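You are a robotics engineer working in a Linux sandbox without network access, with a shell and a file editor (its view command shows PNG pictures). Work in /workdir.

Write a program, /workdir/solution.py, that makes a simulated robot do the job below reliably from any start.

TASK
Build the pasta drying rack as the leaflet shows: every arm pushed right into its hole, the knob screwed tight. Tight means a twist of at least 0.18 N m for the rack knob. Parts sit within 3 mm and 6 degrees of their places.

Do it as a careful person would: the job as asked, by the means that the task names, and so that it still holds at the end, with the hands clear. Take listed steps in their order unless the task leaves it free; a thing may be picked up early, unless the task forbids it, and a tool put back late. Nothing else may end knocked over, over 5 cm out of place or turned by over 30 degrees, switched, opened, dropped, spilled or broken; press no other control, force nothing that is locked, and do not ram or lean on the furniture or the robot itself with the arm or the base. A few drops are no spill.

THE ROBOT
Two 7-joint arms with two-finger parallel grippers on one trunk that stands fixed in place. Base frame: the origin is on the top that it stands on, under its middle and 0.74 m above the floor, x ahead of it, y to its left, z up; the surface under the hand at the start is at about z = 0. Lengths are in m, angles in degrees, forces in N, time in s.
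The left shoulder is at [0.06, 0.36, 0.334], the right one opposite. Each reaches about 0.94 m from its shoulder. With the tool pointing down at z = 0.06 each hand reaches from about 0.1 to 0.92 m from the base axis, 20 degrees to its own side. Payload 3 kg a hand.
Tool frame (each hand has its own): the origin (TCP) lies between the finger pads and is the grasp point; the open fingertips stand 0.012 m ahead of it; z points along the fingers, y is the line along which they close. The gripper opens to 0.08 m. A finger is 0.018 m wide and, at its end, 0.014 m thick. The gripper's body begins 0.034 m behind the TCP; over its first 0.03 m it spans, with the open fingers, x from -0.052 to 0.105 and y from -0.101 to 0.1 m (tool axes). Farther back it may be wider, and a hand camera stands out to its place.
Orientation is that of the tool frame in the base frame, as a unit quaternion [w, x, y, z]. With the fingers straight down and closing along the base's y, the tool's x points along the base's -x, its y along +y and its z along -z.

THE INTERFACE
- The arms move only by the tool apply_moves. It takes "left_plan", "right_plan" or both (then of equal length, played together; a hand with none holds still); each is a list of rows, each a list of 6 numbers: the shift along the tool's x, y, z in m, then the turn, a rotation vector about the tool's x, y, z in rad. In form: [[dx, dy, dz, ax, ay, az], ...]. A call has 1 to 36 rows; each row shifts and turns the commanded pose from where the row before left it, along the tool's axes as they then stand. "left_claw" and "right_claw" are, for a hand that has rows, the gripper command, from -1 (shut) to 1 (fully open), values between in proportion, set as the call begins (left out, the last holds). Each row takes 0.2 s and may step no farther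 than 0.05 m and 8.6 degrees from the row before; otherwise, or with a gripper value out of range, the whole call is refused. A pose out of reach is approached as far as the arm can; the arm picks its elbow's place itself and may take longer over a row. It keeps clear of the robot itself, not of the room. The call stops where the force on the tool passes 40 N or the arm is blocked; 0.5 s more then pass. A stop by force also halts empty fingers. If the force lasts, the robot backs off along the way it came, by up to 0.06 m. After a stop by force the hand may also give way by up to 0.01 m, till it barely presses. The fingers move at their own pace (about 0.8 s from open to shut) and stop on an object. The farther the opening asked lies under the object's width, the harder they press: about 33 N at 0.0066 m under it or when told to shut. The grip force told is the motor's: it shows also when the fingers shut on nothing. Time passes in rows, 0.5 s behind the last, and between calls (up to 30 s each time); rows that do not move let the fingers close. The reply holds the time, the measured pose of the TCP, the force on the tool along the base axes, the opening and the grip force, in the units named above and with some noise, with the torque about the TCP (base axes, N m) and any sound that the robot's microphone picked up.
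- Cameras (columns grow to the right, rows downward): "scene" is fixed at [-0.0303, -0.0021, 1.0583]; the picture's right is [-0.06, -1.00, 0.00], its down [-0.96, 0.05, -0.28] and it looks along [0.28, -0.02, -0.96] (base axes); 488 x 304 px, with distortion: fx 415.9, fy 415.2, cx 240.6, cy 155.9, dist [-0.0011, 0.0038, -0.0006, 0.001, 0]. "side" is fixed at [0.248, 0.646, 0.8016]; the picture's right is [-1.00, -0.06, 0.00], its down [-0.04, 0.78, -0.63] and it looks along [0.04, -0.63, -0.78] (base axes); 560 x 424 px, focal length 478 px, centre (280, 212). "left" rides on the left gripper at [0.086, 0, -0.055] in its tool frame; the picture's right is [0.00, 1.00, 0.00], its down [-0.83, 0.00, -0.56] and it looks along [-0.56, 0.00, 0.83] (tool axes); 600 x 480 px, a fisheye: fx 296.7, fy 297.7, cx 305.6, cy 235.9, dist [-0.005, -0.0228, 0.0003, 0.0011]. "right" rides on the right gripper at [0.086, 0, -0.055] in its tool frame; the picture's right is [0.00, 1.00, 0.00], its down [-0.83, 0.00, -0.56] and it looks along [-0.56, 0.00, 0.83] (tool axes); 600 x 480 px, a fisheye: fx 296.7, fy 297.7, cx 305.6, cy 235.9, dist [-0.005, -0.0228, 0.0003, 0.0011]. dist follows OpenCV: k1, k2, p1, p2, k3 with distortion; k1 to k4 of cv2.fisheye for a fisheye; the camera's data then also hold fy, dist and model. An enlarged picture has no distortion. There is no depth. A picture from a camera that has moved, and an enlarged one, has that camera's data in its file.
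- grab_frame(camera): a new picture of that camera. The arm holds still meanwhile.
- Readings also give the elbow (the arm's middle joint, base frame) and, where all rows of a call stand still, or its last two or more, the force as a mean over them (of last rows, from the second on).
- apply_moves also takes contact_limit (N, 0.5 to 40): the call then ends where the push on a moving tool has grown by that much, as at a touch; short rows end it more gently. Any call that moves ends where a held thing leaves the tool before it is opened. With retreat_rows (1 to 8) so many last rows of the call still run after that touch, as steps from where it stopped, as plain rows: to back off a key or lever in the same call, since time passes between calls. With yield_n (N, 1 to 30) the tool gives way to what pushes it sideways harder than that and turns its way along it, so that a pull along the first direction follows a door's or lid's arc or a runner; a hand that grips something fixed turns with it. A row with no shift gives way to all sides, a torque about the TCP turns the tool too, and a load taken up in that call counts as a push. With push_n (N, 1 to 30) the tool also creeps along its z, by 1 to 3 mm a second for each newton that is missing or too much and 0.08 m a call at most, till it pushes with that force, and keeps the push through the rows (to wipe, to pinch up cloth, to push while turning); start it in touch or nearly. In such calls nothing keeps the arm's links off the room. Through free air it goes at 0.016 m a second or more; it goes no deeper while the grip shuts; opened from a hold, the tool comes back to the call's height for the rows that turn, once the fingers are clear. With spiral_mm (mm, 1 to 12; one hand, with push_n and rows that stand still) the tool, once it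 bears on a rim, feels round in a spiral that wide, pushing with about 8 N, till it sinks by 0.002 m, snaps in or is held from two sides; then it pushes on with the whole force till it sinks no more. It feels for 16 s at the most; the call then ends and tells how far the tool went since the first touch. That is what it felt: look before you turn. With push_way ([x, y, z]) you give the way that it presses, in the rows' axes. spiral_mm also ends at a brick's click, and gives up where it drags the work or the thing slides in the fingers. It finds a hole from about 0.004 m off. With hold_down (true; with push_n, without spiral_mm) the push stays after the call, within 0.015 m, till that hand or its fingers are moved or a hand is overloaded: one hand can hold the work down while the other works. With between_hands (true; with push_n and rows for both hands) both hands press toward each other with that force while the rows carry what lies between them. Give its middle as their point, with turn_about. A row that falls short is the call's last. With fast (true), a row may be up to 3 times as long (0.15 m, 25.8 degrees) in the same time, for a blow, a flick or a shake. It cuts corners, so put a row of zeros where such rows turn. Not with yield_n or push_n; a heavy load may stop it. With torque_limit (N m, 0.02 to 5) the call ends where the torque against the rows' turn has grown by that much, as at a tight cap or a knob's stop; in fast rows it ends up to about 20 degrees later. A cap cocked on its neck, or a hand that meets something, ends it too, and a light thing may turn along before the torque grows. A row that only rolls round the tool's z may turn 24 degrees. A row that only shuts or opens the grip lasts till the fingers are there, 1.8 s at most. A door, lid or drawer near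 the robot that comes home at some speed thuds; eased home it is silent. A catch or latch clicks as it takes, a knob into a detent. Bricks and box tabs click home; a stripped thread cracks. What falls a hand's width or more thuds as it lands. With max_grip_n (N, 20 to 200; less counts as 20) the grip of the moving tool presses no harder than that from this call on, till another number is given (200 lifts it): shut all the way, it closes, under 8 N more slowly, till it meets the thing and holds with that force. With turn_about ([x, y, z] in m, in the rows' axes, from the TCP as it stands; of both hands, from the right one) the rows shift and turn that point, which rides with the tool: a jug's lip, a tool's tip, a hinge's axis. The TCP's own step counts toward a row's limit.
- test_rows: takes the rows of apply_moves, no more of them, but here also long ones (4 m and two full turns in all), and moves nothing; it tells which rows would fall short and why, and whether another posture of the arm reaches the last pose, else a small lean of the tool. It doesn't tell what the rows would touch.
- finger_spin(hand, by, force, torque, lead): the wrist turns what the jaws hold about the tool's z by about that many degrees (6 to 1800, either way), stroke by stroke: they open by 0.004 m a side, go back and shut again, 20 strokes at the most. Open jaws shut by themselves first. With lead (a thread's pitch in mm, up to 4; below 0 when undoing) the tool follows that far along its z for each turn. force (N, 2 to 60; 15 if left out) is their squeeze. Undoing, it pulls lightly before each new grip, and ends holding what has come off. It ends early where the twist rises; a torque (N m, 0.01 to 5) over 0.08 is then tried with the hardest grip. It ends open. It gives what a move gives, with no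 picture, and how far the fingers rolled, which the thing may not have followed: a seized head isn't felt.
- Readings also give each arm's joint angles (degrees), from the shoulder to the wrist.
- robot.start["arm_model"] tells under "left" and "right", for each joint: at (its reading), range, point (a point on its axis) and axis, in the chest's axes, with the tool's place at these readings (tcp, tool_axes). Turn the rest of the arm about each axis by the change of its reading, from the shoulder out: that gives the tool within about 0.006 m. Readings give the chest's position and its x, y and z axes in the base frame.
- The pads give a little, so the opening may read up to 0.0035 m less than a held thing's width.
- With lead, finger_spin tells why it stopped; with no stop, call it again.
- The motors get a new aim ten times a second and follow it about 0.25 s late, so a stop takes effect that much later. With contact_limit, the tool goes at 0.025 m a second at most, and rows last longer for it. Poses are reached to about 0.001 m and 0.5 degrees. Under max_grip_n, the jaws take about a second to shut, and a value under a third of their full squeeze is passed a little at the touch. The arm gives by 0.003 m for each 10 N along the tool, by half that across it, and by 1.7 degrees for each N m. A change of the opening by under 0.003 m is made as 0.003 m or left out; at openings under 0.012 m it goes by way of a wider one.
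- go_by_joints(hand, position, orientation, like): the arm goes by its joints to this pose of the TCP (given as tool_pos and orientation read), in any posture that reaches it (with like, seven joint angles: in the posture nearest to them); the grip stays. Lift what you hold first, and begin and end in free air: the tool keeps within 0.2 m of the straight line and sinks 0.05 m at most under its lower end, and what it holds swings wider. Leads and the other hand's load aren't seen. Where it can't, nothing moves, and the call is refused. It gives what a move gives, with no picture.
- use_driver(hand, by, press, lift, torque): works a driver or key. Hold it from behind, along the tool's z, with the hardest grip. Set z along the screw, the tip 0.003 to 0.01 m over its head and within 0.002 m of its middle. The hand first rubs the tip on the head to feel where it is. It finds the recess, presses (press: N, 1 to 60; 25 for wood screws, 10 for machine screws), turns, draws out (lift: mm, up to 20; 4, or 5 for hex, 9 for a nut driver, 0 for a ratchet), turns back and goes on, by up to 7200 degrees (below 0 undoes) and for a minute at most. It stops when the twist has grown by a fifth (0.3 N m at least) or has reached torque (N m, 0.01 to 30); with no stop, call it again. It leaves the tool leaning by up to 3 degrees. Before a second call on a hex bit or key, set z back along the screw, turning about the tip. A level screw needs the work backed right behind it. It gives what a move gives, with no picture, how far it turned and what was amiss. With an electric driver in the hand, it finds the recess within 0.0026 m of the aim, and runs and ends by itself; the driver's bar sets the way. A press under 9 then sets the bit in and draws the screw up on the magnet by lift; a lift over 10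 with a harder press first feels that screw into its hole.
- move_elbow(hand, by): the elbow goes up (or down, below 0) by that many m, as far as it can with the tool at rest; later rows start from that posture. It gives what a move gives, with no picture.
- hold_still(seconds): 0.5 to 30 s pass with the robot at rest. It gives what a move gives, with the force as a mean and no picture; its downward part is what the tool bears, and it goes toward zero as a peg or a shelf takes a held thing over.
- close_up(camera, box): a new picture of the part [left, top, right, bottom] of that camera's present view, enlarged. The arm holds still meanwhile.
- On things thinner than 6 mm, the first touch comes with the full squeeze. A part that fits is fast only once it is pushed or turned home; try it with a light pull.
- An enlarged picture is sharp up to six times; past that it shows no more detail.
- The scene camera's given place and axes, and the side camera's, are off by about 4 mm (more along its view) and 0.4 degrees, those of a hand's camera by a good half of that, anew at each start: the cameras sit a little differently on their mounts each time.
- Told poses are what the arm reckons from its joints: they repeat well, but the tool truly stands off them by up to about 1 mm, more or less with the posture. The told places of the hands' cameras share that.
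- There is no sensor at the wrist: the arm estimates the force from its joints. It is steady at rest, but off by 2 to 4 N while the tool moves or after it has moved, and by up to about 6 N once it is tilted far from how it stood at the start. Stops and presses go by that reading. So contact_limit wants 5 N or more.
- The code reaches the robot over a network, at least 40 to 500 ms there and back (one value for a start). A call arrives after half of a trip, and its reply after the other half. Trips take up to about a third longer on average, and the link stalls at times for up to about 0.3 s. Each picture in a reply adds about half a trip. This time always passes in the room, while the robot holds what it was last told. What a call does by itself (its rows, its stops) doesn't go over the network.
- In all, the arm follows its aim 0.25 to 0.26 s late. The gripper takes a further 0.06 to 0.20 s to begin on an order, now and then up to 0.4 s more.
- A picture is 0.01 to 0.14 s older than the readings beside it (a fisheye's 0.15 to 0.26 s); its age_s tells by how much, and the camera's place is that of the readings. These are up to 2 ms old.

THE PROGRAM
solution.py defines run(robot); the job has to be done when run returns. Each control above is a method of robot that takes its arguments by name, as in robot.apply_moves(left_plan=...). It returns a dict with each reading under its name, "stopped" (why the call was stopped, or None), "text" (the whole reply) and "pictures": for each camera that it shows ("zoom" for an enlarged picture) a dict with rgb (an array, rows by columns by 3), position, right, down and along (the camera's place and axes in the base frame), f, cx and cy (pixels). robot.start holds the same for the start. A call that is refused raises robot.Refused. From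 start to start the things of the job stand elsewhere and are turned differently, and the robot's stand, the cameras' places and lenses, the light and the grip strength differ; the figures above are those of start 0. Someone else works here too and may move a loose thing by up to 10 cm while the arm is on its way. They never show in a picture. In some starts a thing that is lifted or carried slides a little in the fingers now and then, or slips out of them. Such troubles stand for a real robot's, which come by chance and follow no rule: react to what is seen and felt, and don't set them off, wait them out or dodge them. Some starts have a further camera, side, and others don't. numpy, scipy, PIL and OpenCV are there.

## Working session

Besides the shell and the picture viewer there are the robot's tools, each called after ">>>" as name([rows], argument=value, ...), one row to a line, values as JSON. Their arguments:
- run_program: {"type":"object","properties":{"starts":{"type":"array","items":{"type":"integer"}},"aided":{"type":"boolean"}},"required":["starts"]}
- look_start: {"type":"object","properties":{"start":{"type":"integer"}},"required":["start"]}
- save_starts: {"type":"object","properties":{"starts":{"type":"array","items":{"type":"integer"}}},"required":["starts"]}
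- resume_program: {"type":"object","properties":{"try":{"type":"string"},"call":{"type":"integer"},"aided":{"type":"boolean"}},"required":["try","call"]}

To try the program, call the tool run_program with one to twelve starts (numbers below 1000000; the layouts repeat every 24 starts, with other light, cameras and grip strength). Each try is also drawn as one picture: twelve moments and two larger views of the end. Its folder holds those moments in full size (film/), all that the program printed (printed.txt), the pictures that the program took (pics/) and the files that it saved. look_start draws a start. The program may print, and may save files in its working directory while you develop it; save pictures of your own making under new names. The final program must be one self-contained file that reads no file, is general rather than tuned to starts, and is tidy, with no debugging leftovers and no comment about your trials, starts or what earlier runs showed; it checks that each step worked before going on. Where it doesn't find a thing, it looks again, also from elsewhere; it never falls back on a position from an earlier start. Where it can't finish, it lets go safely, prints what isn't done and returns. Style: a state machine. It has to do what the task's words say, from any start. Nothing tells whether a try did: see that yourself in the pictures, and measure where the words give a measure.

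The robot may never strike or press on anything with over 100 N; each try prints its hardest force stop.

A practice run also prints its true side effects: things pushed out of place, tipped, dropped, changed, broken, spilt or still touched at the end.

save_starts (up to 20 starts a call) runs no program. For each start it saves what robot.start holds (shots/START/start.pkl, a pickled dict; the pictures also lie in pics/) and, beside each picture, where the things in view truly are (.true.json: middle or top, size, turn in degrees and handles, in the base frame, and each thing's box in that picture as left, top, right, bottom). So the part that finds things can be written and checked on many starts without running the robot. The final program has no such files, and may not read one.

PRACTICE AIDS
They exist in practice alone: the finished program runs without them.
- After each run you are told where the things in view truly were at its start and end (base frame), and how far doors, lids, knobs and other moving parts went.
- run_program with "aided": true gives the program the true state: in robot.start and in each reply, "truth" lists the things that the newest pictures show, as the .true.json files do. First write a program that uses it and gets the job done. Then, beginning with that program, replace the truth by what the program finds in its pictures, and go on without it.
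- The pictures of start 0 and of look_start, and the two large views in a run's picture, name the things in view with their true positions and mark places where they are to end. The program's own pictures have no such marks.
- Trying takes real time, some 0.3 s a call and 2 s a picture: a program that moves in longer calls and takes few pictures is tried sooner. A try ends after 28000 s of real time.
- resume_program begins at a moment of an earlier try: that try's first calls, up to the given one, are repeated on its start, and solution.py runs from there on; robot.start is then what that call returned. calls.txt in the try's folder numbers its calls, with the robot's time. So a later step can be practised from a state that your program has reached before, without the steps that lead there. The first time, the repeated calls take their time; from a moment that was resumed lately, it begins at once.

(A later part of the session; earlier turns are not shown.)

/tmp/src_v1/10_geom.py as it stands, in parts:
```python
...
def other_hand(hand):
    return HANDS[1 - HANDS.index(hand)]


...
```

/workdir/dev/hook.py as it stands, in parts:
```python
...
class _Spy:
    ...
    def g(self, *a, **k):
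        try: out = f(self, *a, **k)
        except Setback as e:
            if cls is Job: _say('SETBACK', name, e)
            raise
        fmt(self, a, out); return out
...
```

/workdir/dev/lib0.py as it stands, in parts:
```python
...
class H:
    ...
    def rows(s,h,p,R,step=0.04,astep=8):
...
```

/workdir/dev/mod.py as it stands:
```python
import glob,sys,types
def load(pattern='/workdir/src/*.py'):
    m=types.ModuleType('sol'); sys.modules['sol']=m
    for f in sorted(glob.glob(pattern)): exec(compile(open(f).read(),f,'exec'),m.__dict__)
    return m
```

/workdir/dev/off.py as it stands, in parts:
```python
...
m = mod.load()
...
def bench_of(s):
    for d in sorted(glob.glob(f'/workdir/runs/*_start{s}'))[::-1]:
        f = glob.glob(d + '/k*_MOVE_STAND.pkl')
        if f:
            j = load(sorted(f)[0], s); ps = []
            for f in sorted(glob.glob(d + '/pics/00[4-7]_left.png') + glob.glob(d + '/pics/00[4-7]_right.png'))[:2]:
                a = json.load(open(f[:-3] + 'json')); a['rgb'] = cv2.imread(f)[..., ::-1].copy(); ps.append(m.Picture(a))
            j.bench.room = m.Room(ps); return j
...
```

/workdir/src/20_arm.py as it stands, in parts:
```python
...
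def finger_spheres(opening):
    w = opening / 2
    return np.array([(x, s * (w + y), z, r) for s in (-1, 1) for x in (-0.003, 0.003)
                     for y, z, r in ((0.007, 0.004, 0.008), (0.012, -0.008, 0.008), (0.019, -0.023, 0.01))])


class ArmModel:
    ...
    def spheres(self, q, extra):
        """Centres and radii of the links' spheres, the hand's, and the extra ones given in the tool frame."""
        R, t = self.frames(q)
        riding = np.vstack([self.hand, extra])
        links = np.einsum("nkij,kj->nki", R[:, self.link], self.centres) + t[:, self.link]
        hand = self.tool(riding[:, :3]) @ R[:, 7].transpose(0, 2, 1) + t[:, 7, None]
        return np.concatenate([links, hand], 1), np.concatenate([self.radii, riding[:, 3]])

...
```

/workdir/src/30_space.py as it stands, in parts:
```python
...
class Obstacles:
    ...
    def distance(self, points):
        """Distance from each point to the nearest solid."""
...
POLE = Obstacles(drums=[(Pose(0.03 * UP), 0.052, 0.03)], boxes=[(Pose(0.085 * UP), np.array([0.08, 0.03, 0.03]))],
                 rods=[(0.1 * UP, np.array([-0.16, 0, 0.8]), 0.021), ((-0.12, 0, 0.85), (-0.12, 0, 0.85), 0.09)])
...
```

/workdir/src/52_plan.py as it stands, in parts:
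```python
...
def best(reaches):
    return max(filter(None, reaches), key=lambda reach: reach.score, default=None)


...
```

```bash
cd /workdir && cat > dev/gaps.py <<'P'
from off import *
import re,ast,sys
def moves(run):
    out=[]
    for l in open(f'/workdir/runs/{run}/moves.txt'):
        w=l.split(); L=re.findall(r'\[[^\]]*\]',l)
        out.append((int(w[0]),w[2],'left' if w[3]=='l' else 'right',np.array(ast.literal_eval(L[0]))/1000,np.radians(ast.literal_eval(L[4])),float(l.split(' w ')[1].split()[0])))
    return out
def gaps(j,hand,q,w,qo):
    arm=j.body.arms[hand]; c,r=arm.spheres(q,m.finger_spheres(w)); c=c[0]; link=np.concatenate([arm.link,np.full(len(arm.hand),7),np.full(12,8)])
    oa=j.body.arms[m.other_hand(hand)]; co,ro=oa.spheres(qo,m.finger_spheres(0.08)); co=co[0]; lo=np.concatenate([oa.link,np.full(len(oa.hand),7),np.full(12,8)])
    D=np.linalg.norm(c[:,None]-c[None],axis=2)-r[:,None]-r[None]; ok=((link[:,None]>=5)&(link[None]<=2))|((link[:,None]>=7)&(link[None]<=4)); D[~ok]=9
    a,b=np.unravel_index(D.argmin(),D.shape)
    E=np.linalg.norm(c[:,None]-co[None],axis=2)-r[:,None]-ro[None]; e,f=np.unravel_index(E.argmin(),E.shape)
    P=m.POLE.distance(c)-r
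    return (D.min(),f'own L{link[a]}#{a}-L{link[b]}#{b}'),(E.min(),f'oth L{link[e]}#{e}-L{lo[f]}#{f}'),(P.min(),f'pole L{link[P.argmin()]}#{P.argmin()}')
if __name__=='__main__':
  j=bench_of(3)
  for run in sys.argv[1:]:
    Q={h:m.PARKED for h in m.HANDS}; rows=[]
    log=open(f'/workdir/runs/{run}/log.txt').read(); bad={int(x) for x in re.findall(r' c(\d+) SETBACK \w+ (?:the hand met|the arm fell)',log)}
    for n,name,h,p,q,w in moves(run):
        Q[h]=q; g=gaps(j,h,q,w,Q[m.other_hand(h)]); rows.append((n,g))
        if n in bad: print(run,'STALL',n,h,p,np.degrees(q).round(),[(round(a*1000),b) for a,b in g])
    for k in range(3):
        good=[(n,g[k]) for n,g in rows if n>40 and not any(0<=b-n<=1 for b in bad)]
        print('   least',[(n,round(g[0]*1000),g[1]) for n,g in sorted(good,key=lambda t:t[1][0])[:1]],end='')
    print()
P
./py dev/gaps.py $(cd runs; ls -d 040_*)
```

```text
040_start24 STALL 154 left [ 0.199  -0.4132  0.038 ] [51. 72. 37. 65.  0. 44. 93.] [(249, 'own L7#50-L4#17'), (28, 'oth L5#21-L1#9'), (169, 'pole L3#14')]
   least [(60, 44, 'own L8#64-L1#7')]   least [(130, 7, 'oth L6#25-L1#7')]   least [(677, -9, 'pole L5#19')]
040_start26 STALL 634 right [ 0.5078 -0.2653  0.3173] [-87.  30. 104. 124. 162. -33. -50.] [(165, 'own L7#50-L4#17'), (497, 'oth L1#7-L3#14'), (208, 'pole L0#1')]
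040_start26 STALL 648 right [ 0.5569 -0.4296  0.2811] [ -82.   26.   80.  115.  163.  -33. -158.] [(165, 'own L7#50-L4#17'), (502, 'oth L1#7-L3#14'), (208, 'pole L0#1')]
040_start26 STALL 658 right [ 0.5686 -0.6075  0.1747] [ -87.   48.   77.  122.   96.  -32. -208.] [(166, 'own L7#50-L4#17'), (497, 'oth L1#7-L3#14'), (208, 'pole L0#1')]
   least [(65, 46, 'own L8#64-L1#8')]   least [(433, 14, 'oth L5#20-L7#38')]   least [(672, -4, 'pole L4#16')]
040_start27 STALL 93 right [0.1985 0.3991 0.0395] [48. 68. 37. 77.  9. 34. 82.] [(244, 'own L7#50-L4#17'), (27, 'oth L8#58-L0#0'), (190, 'pole L3#15')]
040_start27 STALL 109 right [0.1992 0.4016 0.0398] [59. 70. 22. 60. 22. 56. 69.] [(237, 'own L7#53-L4#17'), (33, 'oth L5#21-L1#7'), (135, 'pole L3#15')]
040_start27 STALL 122 left [0.1931 0.4133 0.0395] [-19.  10. -18. 171.  36.  46. -18.] [(31, 'own L8#64-L0#0'), (464, 'oth L1#7-L1#9'), (208, 'pole L0#1')]
040_start27 STALL 132 left [0.1945 0.4068 0.0352] [-14.   8.  -9. 172.  15.  40. -12.] [(30, 'own L7#46-L0#4'), (463, 'oth L1#7-L1#9'), (208, 'pole L0#1')]
040_start27 STALL 142 left [0.1999 0.3994 0.0413] [-33.   6.  25. 174. -29.  41.   8.] [(26, 'own L5#21-L1#7'), (471, 'oth L1#7-L1#9'), (208, 'pole L0#1')]
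   least [(120, 41, 'own L7#46-L0#4')]   least [(91, 34, 'oth L5#20-L1#7')]   least [(42, 91, 'pole L5#20')]
   least [(66, 32, 'own L8#64-L1#8')]   least [(317, 9, 'oth L7#51-L1#7')]   least [(660, -10, 'pole L4#16')]
   least [(394, 69, 'own L5#18-L2#11')]   least [(303, 13, 'oth L5#20-L1#7')]   least [(114, 16, 'pole L7#26')]
   least [(63, 45, 'own L8#58-L1#8')]   least [(479, 20, 'oth L7#52-L1#7')]   least [(633, -7, 'pole L4#16')]
040_start31 STALL 415 left [ 0.1754 -0.1448  0.264 ] [ 68.  -0.   9. 130.  -0.  50. 106.] [(177, 'own L5#18-L2#11'), (24, 'oth L7#46-L1#9'), (89, 'pole L5#22')]
040_start31 STALL 420 left [ 0.1753 -0.1452  0.2597] [ 66.   0.  11. 130.  -1.  50. 106.] [(177, 'own L5#18-L2#11'), (23, 'oth L7#46-L1#9'), (88, 'pole L5#22')]
   least [(468, 47, 'own L7#46-L1#9')]   least [(687, 31, 'oth L7#46-L1#9')]   least [(732, -6, 'pole L4#17')]
   least [(108, 46, 'own L8#58-L0#0')]   least [(238, 23, 'oth L7#54-L1#9')]   least [(76, 16, 'pole L4#17')]
   least [(94, 63, 'own L7#46-L0#3')]   least [(291, 25, 'oth L7#54-L1#7')]   least [(508, 32, 'pole L4#16')]
   least [(564, 76, 'own L5#18-L2#11')]   least [(76, 11, 'oth L5#20-L7#26')]   least [(301, 32, 'pole L7#26')]
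   least [(593, 56, 'own L7#46-L1#9')]   least [(222, 10, 'oth L7#54-L1#9')]   least [(160, 25, 'pole L7#52')]
   least [(495, 77, 'own L5#18-L2#11')]   least [(271, 24, 'oth L5#20-L1#9')]   least [(470, 16, 'pole L5#20')]
```

```bash
cd /workdir && cat > /tmp/g2.py <<'P'
from gaps import *
import collections
j=bench_of(3); best=collections.defaultdict(list)
arm=j.body.arms['left']
print([(i,int(l),round(r*1000)) for i,(l,r) in enumerate(zip(arm.link,arm.radii))]); print([(i+len(arm.link),(h*1000).round().astype(int).tolist()) for i,h in enumerate(arm.hand)])
for d in sorted(glob.glob('runs/040_*')+glob.glob('runs/036_*')):
    run=d.split('/')[1]; Q={h:m.PARKED for h in m.HANDS}
    log=open(f'/workdir/runs/{run}/log.txt').read(); bad={int(x) for x in re.findall(r' c(\d+) SETBACK \w+ (?:the hand met|the arm fell)',log)}
    for n,name,h,p,q,w in moves(run):
        Q[h]=q
        if name=='apply' and n>40 and not any(0<=b-n<=1 for b in bad):
            for g,t in gaps(j,h,q,w,Q[m.other_hand(h)]):
                if g<0.036: best[t].append(round(g*1000))
for t in sorted(best): print(t,sorted(best[t])[:8])
P
./py /tmp/g2.py
```

```text
[(0, 0, 78), (1, 0, 100), (2, 0, 70), (3, 0, 62), (4, 0, 62), (5, 0, 62), (6, 0, 62), (7, 1, 66), (8, 1, 66), (9, 1, 66), (10, 2, 64), (11, 2, 64), (12, 3, 64), (13, 3, 64), (14, 3, 64), (15, 3, 64), (16, 4, 64), (17, 4, 64), (18, 5, 60), (19, 5, 50), (20, 5, 58), (21, 5, 40), (22, 5, 40), (23, 6, 58), (24, 6, 54), (25, 6, 54)]
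[(26, [0, -77, -58, 28]), (27, [0, -77, -85, 28]), (28, [0, -51, -58, 28]), (29, [0, -51, -85, 28]), (30, [0, -26, -58, 28]), (31, [0, -26, -85, 28]), (32, [0, 0, -58, 28]), (33, [0, 0, -85, 28]), (34, [0, 26, -58, 28]), (35, [0, 26, -85, 28]), (36, [0, 51, -58, 28]), (37, [0, 51, -85, 28]), (38, [0, 77, -58, 28]), (39, [0, 77, -85, 28]), (40, [0, -85, -107, 20]), (41, [0, -55, -107, 20]), (42, [0, 55, -107, 20]), (43, [0, 85, -107, 20]), (44, [-35, 0, -54, 24]), (45, [-35, 0, -70, 24]), (46, [90, 0, -64, 22]), (47, [62, 0, -76, 12]), (48, [40, 0, -85, 12]), (49, [0, 0, -125, 47]), (50, [0, 0, -155, 47]), (51, [-48, -48, -130, 28]), (52, [-48, 48, -130, 28]), (53, [48, -48, -130, 28]), (54, [48, 48, -130, 28])]
oth L5#20-L1#7 [13, 15, 28, 29, 33, 33, 34, 35]
oth L5#20-L1#9 [24, 29, 33, 34, 34, 35, 35, 36]
oth L5#20-L7#26 [11, 19]
oth L5#20-L7#38 [16, 16, 25, 25, 33, 35]
oth L5#21-L1#9 [27, 28, 30, 31, 32, 32, 33, 34]
oth L5#22-L1#9 [32, 36]
oth L6#25-L1#7 [7, 19, 20, 20, 33]
oth L7#38-L0#2 [35, 36]
oth L7#43-L7#38 [27, 28]
oth L7#44-L0#2 [35, 35]
oth L7#46-L0#2 [35]
oth L7#46-L0#3 [36]
oth L7#46-L1#9 [31, 31, 33, 33, 33, 33, 33, 34]
oth L7#51-L0#4 [36]
oth L7#54-L1#9 [10, 17, 23, 26, 26, 27, 29, 29]
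own L8#58-L1#9 [33]
own L8#64-L1#8 [32]
pole L3#15 [35, 35]
pole L4#16 [-10, -9, -7, -7, -4, -4, 18, 32]
pole L4#17 [-6, -6, 16, 16, 18, 35, 35, 36]
pole L5#19 [-9, -9, 34, 34, 34, 35, 35, 36]
pole L5#20 [16, 16, 18, 24, 25, 25, 27, 28]
pole L5#22 [31, 36]
pole L6#23 [18, 21, 22, 22, 26]
pole L7#26 [6, 7, 8, 9, 16, 16, 28, 28]
pole L7#44 [6, 8, 9, 9, 14, 21, 25, 25]
pole L7#45 [33]
pole L7#46 [22, 22, 25, 25, 32, 32]
pole L7#51 [6, 6, 8, 31]
pole L7#52 [6, 7, 25, 25]
```

```bash
cd /workdir && cat > /tmp/g3.py <<'P'
from gaps import *
j=bench_of(3); run=sys.argv[1]; a,b=int(sys.argv[2]),int(sys.argv[3]); Q={h:m.PARKED for h in m.HANDS}
for n,name,h,p,q,w in moves(run):
    Q[h]=q
    if a<=n<=b: print(n,name,h,(p*1000).round(),np.degrees(q).round(),[(round(g*1000),t) for g,t in gaps(j,h,q,w,Q[m.other_hand(h)])][1:])
P
./py /tmp/g3.py 040_start28 645 672; ./py /tmp/g3.py 040_start26 612 682; sed -n '/c60[0-9] /,$p' runs/040_start26/log.txt | grep -v '  fit' | cut -c7-170
```

```text
645 apply right [ 463. -603.   60.] [   3.   23.  -29.  140.   31.   22. -173.] [(456, 'oth L1#9-L3#14'), (208, 'pole L0#1')]
646 apply right [ 464. -604.   25.] [  -2.   29.  -23.  138.   36.   18. -177.] [(458, 'oth L1#9-L3#14'), (208, 'pole L0#1')]
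647 apply right [ 465. -604.   25.] [  -2.   29.  -23.  138.   36.   18. -177.] [(458, 'oth L1#9-L3#14'), (208, 'pole L0#1')]
648 apply right [ 464. -604.   99.] [   9.   17.  -36.  142.   23.   26. -168.] [(454, 'oth L1#9-L3#14'), (208, 'pole L0#1')]
650 go_by right [ 465. -603.  360.] [  22.  -22.  -48.  130.  -17.   66. -137.] [(452, 'oth L1#9-L3#14'), (208, 'pole L0#1')]
651 go_by right [ 336. -107.  359.] [  42.  -32.    1.  146.   -0.   66. -166.] [(315, 'oth L7#26-L1#7'), (208, 'pole L0#1')]
652 apply right [ 336. -108.  360.] [  42.  -32.    0.  146.   -0.   66. -166.] [(315, 'oth L7#26-L1#7'), (208, 'pole L0#1')]
656 apply right [ 336. -108.  315.] [  42.  -30.   -0.  151.    0.   59. -167.] [(310, 'oth L7#26-L1#7'), (208, 'pole L0#1')]
657 apply right [ 336. -108.  316.] [  42.  -30.    0.  150.    0.   60. -166.] [(309, 'oth L7#26-L1#7'), (208, 'pole L0#1')]
658 apply right [ 336. -108.  309.] [  42.  -29.    0.  151.    0.   58. -166.] [(308, 'oth L7#26-L1#7'), (208, 'pole L0#1')]
659 finge right [ 335. -108.  307.] [ 21. -31.  21. 151.  12.  60.   4.] [(308, 'oth L7#38-L1#7'), (208, 'pole L0#1')]
660 apply right [ 336. -108.  316.] [-35. -73.  60. 145.  56.  92. 119.] [(177, 'oth L4#16-L3#14'), (-10, 'pole L4#16')]
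661 apply right [ 336. -108.  316.] [-35. -73.  60. 145.  56.  92. 119.] [(177, 'oth L4#16-L3#14'), (-9, 'pole L4#16')]
662 go_by right [ 398. -298.  338.] [-29. -39.  30. 148.  28.  76.  69.] [(324, 'oth L3#15-L3#14'), (134, 'pole L3#15')]
663 go_by right [ 355. -488.  166.] [-25.  -7.   2. 152.   1.  61.  18.] [(467, 'oth L1#9-L1#7'), (208, 'pole L0#1')]
664 go_by right [ 336. -107.  372.] [ 25. -34.  16. 144.   9.  69.   6.] [(314, 'oth L5#20-L5#22'), (208, 'pole L0#1')]
665 apply right [ 337. -107.  372.] [ 25. -34.  15. 144.   9.  69.   6.] [(316, 'oth L5#20-L5#22'), (208, 'pole L0#1')]
668 apply right [ 336. -108.  302.] [ 25. -30.  17. 152.  10.  58.   6.] [(309, 'oth L7#38-L1#7'), (208, 'pole L0#1')]
669 apply right [ 336. -107.  302.] [ 25. -30.  17. 152.  10.  58.   6.] [(308, 'oth L7#38-L1#7'), (208, 'pole L0#1')]
670 finge right [ 336. -108.  299.] [ -7. -41.  46. 151.  32.  64. 119.] [(294, 'oth L5#22-L5#22'), (150, 'pole L4#16')]
672 apply right [ 336. -107.  298.] [ -8. -42.  48. 150.  33.  65. 118.] [(291, 'oth L5#22-L5#22'), (144, 'pole L4#16')]
612 go_by right [ 522. -406.  316.] [-56. -35.  48. 154.  93.  41.  49.] [(323, 'oth L3#15-L3#14'), (144, 'pole L3#15')]
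613 go_by right [ 249. -513.  105.] [-94.  10.  63. 155. 155. -22.  82.] [(490, 'oth L1#7-L3#14'), (208, 'pole L0#1')]
614 apply right [ 249. -513.  105.] [-94.  10.  63. 155. 155. -22.  82.] [(490, 'oth L1#7-L3#14'), (208, 'pole L0#1')]
616 apply right [ 248. -514.   68.] [-76.  16.  47. 156. 140. -17. 100.] [(510, 'oth L1#7-L3#14'), (208, 'pole L0#1')]
617 apply right [ 247. -514.   33.] [-51.  18.  26. 158. 128. -10. 115.] [(485, 'oth L1#9-L1#7'), (208, 'pole L0#1')]
618 apply right [ 247. -514.   33.] [-51.  18.  26. 158. 128. -10. 115.] [(485, 'oth L1#9-L1#7'), (208, 'pole L0#1')]
619 apply right [ 248. -513.  108.] [-98.  10.  66. 154. 156. -23.  80.] [(486, 'oth L1#7-L3#14'), (208, 'pole L0#1')]
621 apply right [ 329. -560.  121.] [-85.   4.  61. 154. 136. -10.  82.] [(500, 'oth L1#7-L3#14'), (208, 'pole L0#1')]
622 apply right [ 429. -553.  162.] [-110.    6.   89.  146.  142.   -4.   47.] [(474, 'oth L1#7-L3#14'), (208, 'pole L0#1')]
623 apply right [ 514. -488.  217.] [-110.   18.  100.  140.  130.   -7.   33.] [(475, 'oth L1#7-L3#14'), (208, 'pole L0#1')]
624 apply right [ 553. -384.  273.] [-92.  43. 102. 132. 119. -27.  14.] [(491, 'oth L1#7-L3#14'), (208, 'pole L0#1')]
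625 apply right [ 539. -284.  315.] [-81.  32.  95. 119. 163. -33. -46.] [(504, 'oth L1#7-L3#14'), (208, 'pole L0#1')]
626 apply right [ 535. -280.  316.] [-81.  32.  96. 120. 163. -33. -46.] [(503, 'oth L1#7-L3#14'), (208, 'pole L0#1')]
627 apply right [ 532. -277.  317.] [-82.  32.  97. 120. 163. -33. -47.] [(502, 'oth L1#7-L3#14'), (208, 'pole L0#1')]
628 apply right [ 527. -276.  318.] [-83.  32.  99. 121. 162. -33. -47.] [(501, 'oth L1#7-L3#14'), (208, 'pole L0#1')]
629 apply right [ 524. -274.  318.] [-84.  31. 100. 122. 162. -33. -47.] [(501, 'oth L1#7-L3#14'), (208, 'pole L0#1')]
630 apply right [ 521. -272.  319.] [-84.  31. 101. 122. 162. -33. -47.] [(500, 'oth L1#7-L3#14'), (208, 'pole L0#1')]
631 apply right [ 518. -272.  319.] [-85.  31. 101. 122. 162. -33. -47.] [(499, 'oth L1#7-L3#14'), (208, 'pole L0#1')]
632 apply right [ 515. -270.  319.] [-86.  30. 102. 123. 163. -33. -49.] [(498, 'oth L1#7-L3#14'), (208, 'pole L0#1')]
633 apply right [ 511. -267.  317.] [-86.  30. 103. 124. 163. -33. -50.] [(498, 'oth L1#7-L3#14'), (208, 'pole L0#1')]
634 apply right [ 508. -265.  317.] [-87.  30. 104. 124. 162. -33. -50.] [(497, 'oth L1#7-L3#14'), (208, 'pole L0#1')]
635 apply right [ 557. -334.  261.] [-80.  23.  92. 127. 143. -21. -46.] [(504, 'oth L1#7-L3#14'), (208, 'pole L0#1')]
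636 apply right [ 596. -390.  244.] [-73.  18.  78. 127. 130. -12. -50.] [(508, 'oth L1#9-L1#7'), (208, 'pole L0#1')]
637 apply right [ 621. -423.  247.] [-74.  21.  76. 126. 118. -10. -59.] [(509, 'oth L1#9-L1#7'), (208, 'pole L0#1')]
638 apply right [ 624. -439.  257.] [-79.  42.  87. 120. 112. -27. -82.] [(505, 'oth L1#7-L3#14'), (208, 'pole L0#1')]
639 apply right [ 603. -451.  263.] [ -74.   35.   74.  108.  151.  -33. -135.] [(509, 'oth L1#9-L1#7'), (208, 'pole L0#1')]
640 apply right [ 595. -455.  265.] [ -71.   29.   66.  108.  164.  -33. -147.] [(506, 'oth L1#9-L1#7'), (208, 'pole L0#1')]
641 apply right [ 592. -456.  266.] [ -71.   29.   66.  108.  164.  -33. -148.] [(506, 'oth L1#9-L1#7'), (208, 'pole L0#1')]
642 apply right [ 589. -457.  267.] [ -72.   28.   67.  109.  164.  -33. -148.] [(507, 'oth L1#9-L1#7'), (208, 'pole L0#1')]
643 apply right [ 586. -456.  268.] [ -72.   28.   68.  109.  164.  -33. -148.] [(508, 'oth L1#9-L1#7'), (208, 'pole L0#1')]
644 apply right [ 583. -455.  269.] [ -73.   27.   68.  110.  164.  -33. -149.] [(509, 'oth L1#9-L1#7'), (208, 'pole L0#1')]
645 apply right [ 579. -452.  271.] [ -74.   27.   70.  111.  164.  -33. -150.] [(510, 'oth L1#9-L1#7'), (208, 'pole L0#1')]
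646 apply right [ 572. -444.  274.] [ -77.   26.   73.  112.  163.  -32. -153.] [(508, 'oth L1#7-L3#14'), (208, 'pole L0#1')]
647 apply right [ 564. -437.  277.] [ -80.   26.   76.  114.  163.  -33. -156.] [(504, 'oth L1#7-L3#14'), (208, 'pole L0#1')]
648 apply right [ 557. -430.  281.] [ -82.   26.   80.  115.  163.  -33. -158.] [(502, 'oth L1#7-L3#14'), (208, 'pole L0#1')]
649 apply right [ 563. -505.  238.] [ -79.   24.   72.  120.  141.  -26. -156.] [(506, 'oth L1#7-L3#14'), (208, 'pole L0#1')]
650 apply right [ 570. -566.  218.] [ -72.   21.   62.  122.  125.  -19. -159.] [(508, 'oth L1#9-L1#7'), (208, 'pole L0#1')]
651 apply right [ 582. -602.  210.] [ -65.   19.   51.  124.  110.  -11. -164.] [(500, 'oth L1#9-L1#7'), (208, 'pole L0#1')]
652 apply right [ 584. -618.  198.] [ -80.   33.   67.  121.  105.  -19. -188.] [(504, 'oth L1#7-L3#14'), (208, 'pole L0#1')]
653 apply right [ 578. -614.  184.] [ -87.   49.   77.  119.   99.  -33. -209.] [(497, 'oth L1#7-L3#14'), (208, 'pole L0#1')]
654 apply right [ 577. -612.  182.] [ -86.   49.   77.  119.   99.  -33. -210.] [(497, 'oth L1#7-L3#14'), (208, 'pole L0#1')]
655 apply right [ 576. -611.  180.] [ -87.   49.   77.  120.   98.  -33. -210.] [(497, 'oth L1#7-L3#14'), (208, 'pole L0#1')]
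656 apply right [ 573. -610.  179.] [ -87.   48.   77.  121.   97.  -32. -208.] [(497, 'oth L1#7-L3#14'), (208, 'pole L0#1')]
657 apply right [ 571. -609.  177.] [ -87.   48.   77.  121.   97.  -32. -208.] [(497, 'oth L1#7-L3#14'), (208, 'pole L0#1')]
658 apply right [ 569. -608.  175.] [ -87.   48.   77.  122.   96.  -32. -208.] [(497, 'oth L1#7-L3#14'), (208, 'pole L0#1')]
659 apply right [ 593. -604.  173.] [ -79.   37.   67.  126.   83.  -22. -199.] [(506, 'oth L1#7-L3#14'), (208, 'pole L0#1')]
660 apply right [ 602. -588.  195.] [ -60.   19.   46.  130.   77.   -5. -190.] [(494, 'oth L1#9-L1#7'), (208, 'pole L0#1')]
661 apply right [ 588. -567.  226.] [ -45.    6.   28.  139.   47.    6. -162.] [(480, 'oth L1#9-L1#7'), (208, 'pole L0#1')]
662 apply right [ 548. -551.  266.] [ -44.   -7.   24.  145.   25.   18. -143.] [(470, 'oth L3#13-L3#14'), (208, 'pole L0#1')]
663 go_by right [ 505. -312.  314.] [ -17.  -23.   22.  148.   18.   43. -149.] [(406, 'oth L3#15-L3#14'), (206, 'pole L3#15')]
664 go_by right [ 352. -177.  359.] [  17.  -39.   13.  150.    9.   69. -153.] [(369, 'oth L5#20-L5#22'), (208, 'pole L0#1')]
665 apply right [ 353. -177.  359.] [  17.  -39.   13.  150.    9.   68. -153.] [(370, 'oth L5#20-L5#22'), (208, 'pole L0#1')]
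669 apply right [ 353. -177.  311.] [  17.  -36.   14.  155.    9.   61. -153.] [(382, 'oth L5#21-L5#22'), (208, 'pole L0#1')]
670 apply right [ 353. -177.  305.] [  18.  -36.   14.  156.    9.   60. -153.] [(382, 'oth L5#20-L1#7'), (208, 'pole L0#1')]
671 finge right [ 353. -177.  302.] [  7. -38.  24. 156.  18.  61.  21.] [(365, 'oth L5#22-L5#22'), (208, 'pole L0#1')]
672 apply right [ 354. -177.  309.] [-42. -77.  58. 150.  56.  94. 119.] [(180, 'oth L4#16-L3#14'), (-4, 'pole L4#16')]
673 apply right [ 354. -177.  309.] [-42. -77.  58. 150.  56.  94. 119.] [(181, 'oth L4#16-L3#14'), (-4, 'pole L4#16')]
 888.0 c603   enter True F [-0.9, 1.6, 1.1]
 892.1 c606   pressed [-6.4, 2.5, 1.1] -0.0
 896.5 c611   arm (4, 1) True 
 896.5 c611 INSERT -> CHOOSE 
 896.5 c611 CHOOSE -> PICK knob [249.2, -514.1, 21.7] right SCREW None score 0.11 q[-96.0, 11.0, 66.0, 155.0, 153.0, -22.0, 85.0]
 903.5 c614   at right 0.11 [248.8, -513.3, 104.7] dq 3.0
 906.8 c617   feel left -0.0 F [0.2, 0.9, 0.7] off [0.1, 0.6, 0.0]
 908.0 c618   shut 0.0327
 910.0 c620 PICK -> SCREW 
 910.0 c620 REFUSED go_by_joints it found no way there; nothing moved
 917.3 c624 REFUSED go_by_joints it found no way there; nothing moved
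 921.4 c628 REFUSED go_by_joints it found no way there; nothing moved
 926.3 c634 SETBACK screw the arm fell short
 926.3 c634 RECOVER -> SCREW 
 926.3 c634 REFUSED go_by_joints it found no way there; nothing moved
 931.8 c638 REFUSED go_by_joints it found no way there; nothing moved
 935.5 c642 REFUSED go_by_joints it found no way there; nothing moved
 940.4 c648 SETBACK screw the arm fell short
 940.4 c648 RECOVER -> CHOOSE 
 940.4 c648 CHOOSE -> SET_DOWN 
 940.4 c648 REFUSED go_by_joints it found no way there; nothing moved
 945.7 c652 REFUSED go_by_joints it found no way there; nothing moved
 951.0 c658 SETBACK set_down the arm fell short
 951.0 c658 RECOVER -> SCREW 
 951.0 c658 REFUSED go_by_joints it found no way there; nothing moved
 960.4 c665   at right 0.88 [352.6, -177.2, 359.1] dq 2.0
 962.6 c670 STOP apply_moves stopped in row 3 (right hand): the force on the tool changed by as much as was asked
 963.8 c670   feel left 7.6 F [1.2, -0.2, 1.5] off [0.1, 0.3, -7.6]
 963.8 c671 SPIN {'hand': 'right', 'by': 720, 'force': 20, 'torque': 0.27, 'lead': 1.25} ['fingers rolled: 720.0', 'strokes: 5'] ['stopped', 'text', 'fingers rolled
1005.9 c671 SCREW -> TIGHTEN 
1011.2 c673 SETBACK tighten no free path
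1011.2 c673 RECOVER -> CHOOSE 
1011.2 c673 CHOOSE -> TIGHTEN 
1011.2 c673 SETBACK tighten no free path
1011.2 c673 RECOVER -> CHOOSE 
1011.2 c673 CHOOSE -> TIGHTEN 
1011.2 c673 SETBACK tighten no free path
1011.2 c673 RECOVER -> CHOOSE 
1011.2 c673 CHOOSE -> TIGHTEN 
1011.2 c673 SETBACK tighten no free path
1011.2 c673 RECOVER -> CHOOSE 
1011.2 c673 CHOOSE -> TIGHTEN 
1011.2 c673 SETBACK tighten no free path
1011.2 c673 RECOVER -> FINISH 
1011.2 c673 FINISH -> END 
```

```bash
cd /workdir && grep -B4 -A2 thud runs/040_start26/log.txt runs/040_start32/log.txt | cut -d/ -f3 | cut -c14-160; for s in 24 28 29 30 31 32 33 34 35 36; do echo -n "$s: "; grep 'fit arm' runs/040_start$s/log.txt | sed 's/.* d\[[^,]*,[^,]*, \([^]]*\)\].*/\1/' | tr '\n' ' '; echo; done; grep -h pressed runs/040_*/log.txt | awk '{print $NF}' | sort -n | uniq -c | tr '\n' ';'
```

```text
  208.3 c119   fit stand q0.84 s1.00 p[352.6, -177.4, -0.3] d[-0.1, -0.1, -0.2] [-0.0, -0.0, -0.0] yaw11.9 
  208.3 c120   fit grip q0.86 s1.00 p[352.2, -176.3, 350.0] d[-0.3, 0.5, 0.3] [0.1, 0.0, -0.0] yaw12.0 
  208.3 c120   fit grip q0.85 s1.00 p[352.2, -176.3, 350.0] d[-0.0, 0.0, 0.0] [0.0, 0.0, -0.4] yaw12.1 
  213.4 c122   feel left 0.6 F [-1.1, 0.8, 0.3] off [0.2, -0.3, -0.6]
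  213.4 c123 SOUND heard: thud
  216.7 c126   fit on_post q0.95 s0.94 p[352.9, -177.0, 162.8] d[0.5, 0.2, 0.1] [0.1, 0.0, -0.0] yaw11.9 
  216.7 c126 THREAD -> CHOOSE 

  235.3 c150   fit stand q0.87 s1.00 p[289.1, -112.0, 0.8] d[1.1, 0.8, 0.2] [0.1, -0.1, 0.0] yaw-22.6 
  235.3 c151   fit grip q0.83 s1.00 p[314.6, -124.0, 346.3] d[-0.7, 0.0, 0.1] [-0.1, 0.1, 0.0] yaw-22.5 
  235.3 c151   fit grip q0.75 s1.00 p[314.6, -124.0, 346.3] d[0.0, 0.0, -0.0] [-0.0, 0.0, 0.0] yaw67.5 
  241.0 c154   feel left 0.2 F [-1.1, -1.7, 1.3] off [0.1, -0.0, -0.2]
  241.0 c155 SOUND heard: thud
  244.3 c158   fit on_post q0.96 s0.95 p[288.9, -111.8, 163.2] d[-0.3, 0.7, -0.6] [0.2, 0.1, -0.0] yaw-22.6 
  244.3 c158 THREAD -> CHOOSE 
24: 0.2 0.3 1.0 -0.1 0.5 0.1 -0.3 0.1 0.1 0.3 -1.1 0.1 -0.1 -0.1 1.1 0.4 1.8 0.3 0.4 0.6 0.7 0.2 0.4 0.9 1.9 1.8 1.8 
28: 0.9 0.6 0.2 0.1 -1.2 1.0 -0.3 -0.2 0.3 -0.8 0.1 0.2 -0.1 0.5 0.2 0.3 0.5 0.2 0.4 -0.3 0.1 -1.3 -1.5 0.5 
29: 1.1 0.2 0.2 0.2 0.1 -0.0 0.4 -0.3 1.0 0.8 -0.1 0.2 -1.5 -0.6 0.3 -0.3 0.4 0.2 0.4 0.7 0.4 0.6 -0.2 0.3 
30: 1.7 0.2 0.6 0.3 0.3 0.9 0.8 0.1 -0.2 0.6 0.6 0.2 0.4 -0.4 0.8 0.4 0.1 0.2 0.2 0.7 -0.4 0.0 0.2 0.2 0.4 
31: 0.6 0.5 0.2 0.1 0.6 0.8 0.3 -0.2 -1.6 -0.2 -0.2 -1.3 -0.1 -0.1 0.3 -0.1 -0.4 0.2 0.7 -0.0 0.3 -1.2 0.5 -0.2 0.2 0.4 0.2 0.2 0.3 0.7 0.1 0.8 
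32: 0.9 1.7 0.2 0.2 0.1 0.1 0.1 -0.2 0.1 -0.8 -0.2 -0.1 0.4 0.3 -0.4 1.3 -0.4 0.3 0.4 0.2 0.5 0.1 0.6 -1.3 0.5 
33: 0.4 0.4 0.5 0.3 0.8 0.0 -0.3 -0.1 1.0 0.9 0.1 0.3 -0.3 0.2 0.3 -0.2 -0.0 0.0 0.9 0.3 -0.1 0.2 0.1 0.7 
34: 0.7 -0.7 0.0 -0.1 1.1 0.2 -0.6 -0.2 1.1 1.1 0.8 -0.4 1.0 0.7 0.5 1.0 0.1 0.2 -0.7 -0.3 0.0 -0.5 0.5 0.3 
35: 0.4 0.7 0.1 0.1 0.2 1.0 -0.2 -0.5 2.1 0.5 -0.1 1.0 0.2 0.4 0.8 0.5 -0.1 0.4 0.2 -0.4 -0.3 0.5 0.6 -0.2 0.3 
36: 0.6 0.8 0.1 0.6 1.2 0.2 -0.7 -0.3 1.0 -1.1 -0.0 0.2 -0.7 0.1 0.3 0.2 0.5 0.2 -0.7 0.1 0.7 -0.3 -0.3 0.3 
      1 -2.0;      2 -1.5;      2 -1.2;      2 -1.0;      7 -0.9;      5 -0.8;      5 -0.7;      7 -0.6;      8 -0.5;     16 -0.4;     11 -0.3;     13 -0.2;     12 -0.1;      4 -0.0;      2 0.0;     11 0.1;      3 0.2;      5 0.3;      2 0.4;      2 0.5;      3 0.6;      1 0.8;      1 0.9;      1 1.0;      4 1.1;      1 1.5;      1 1.9;
```

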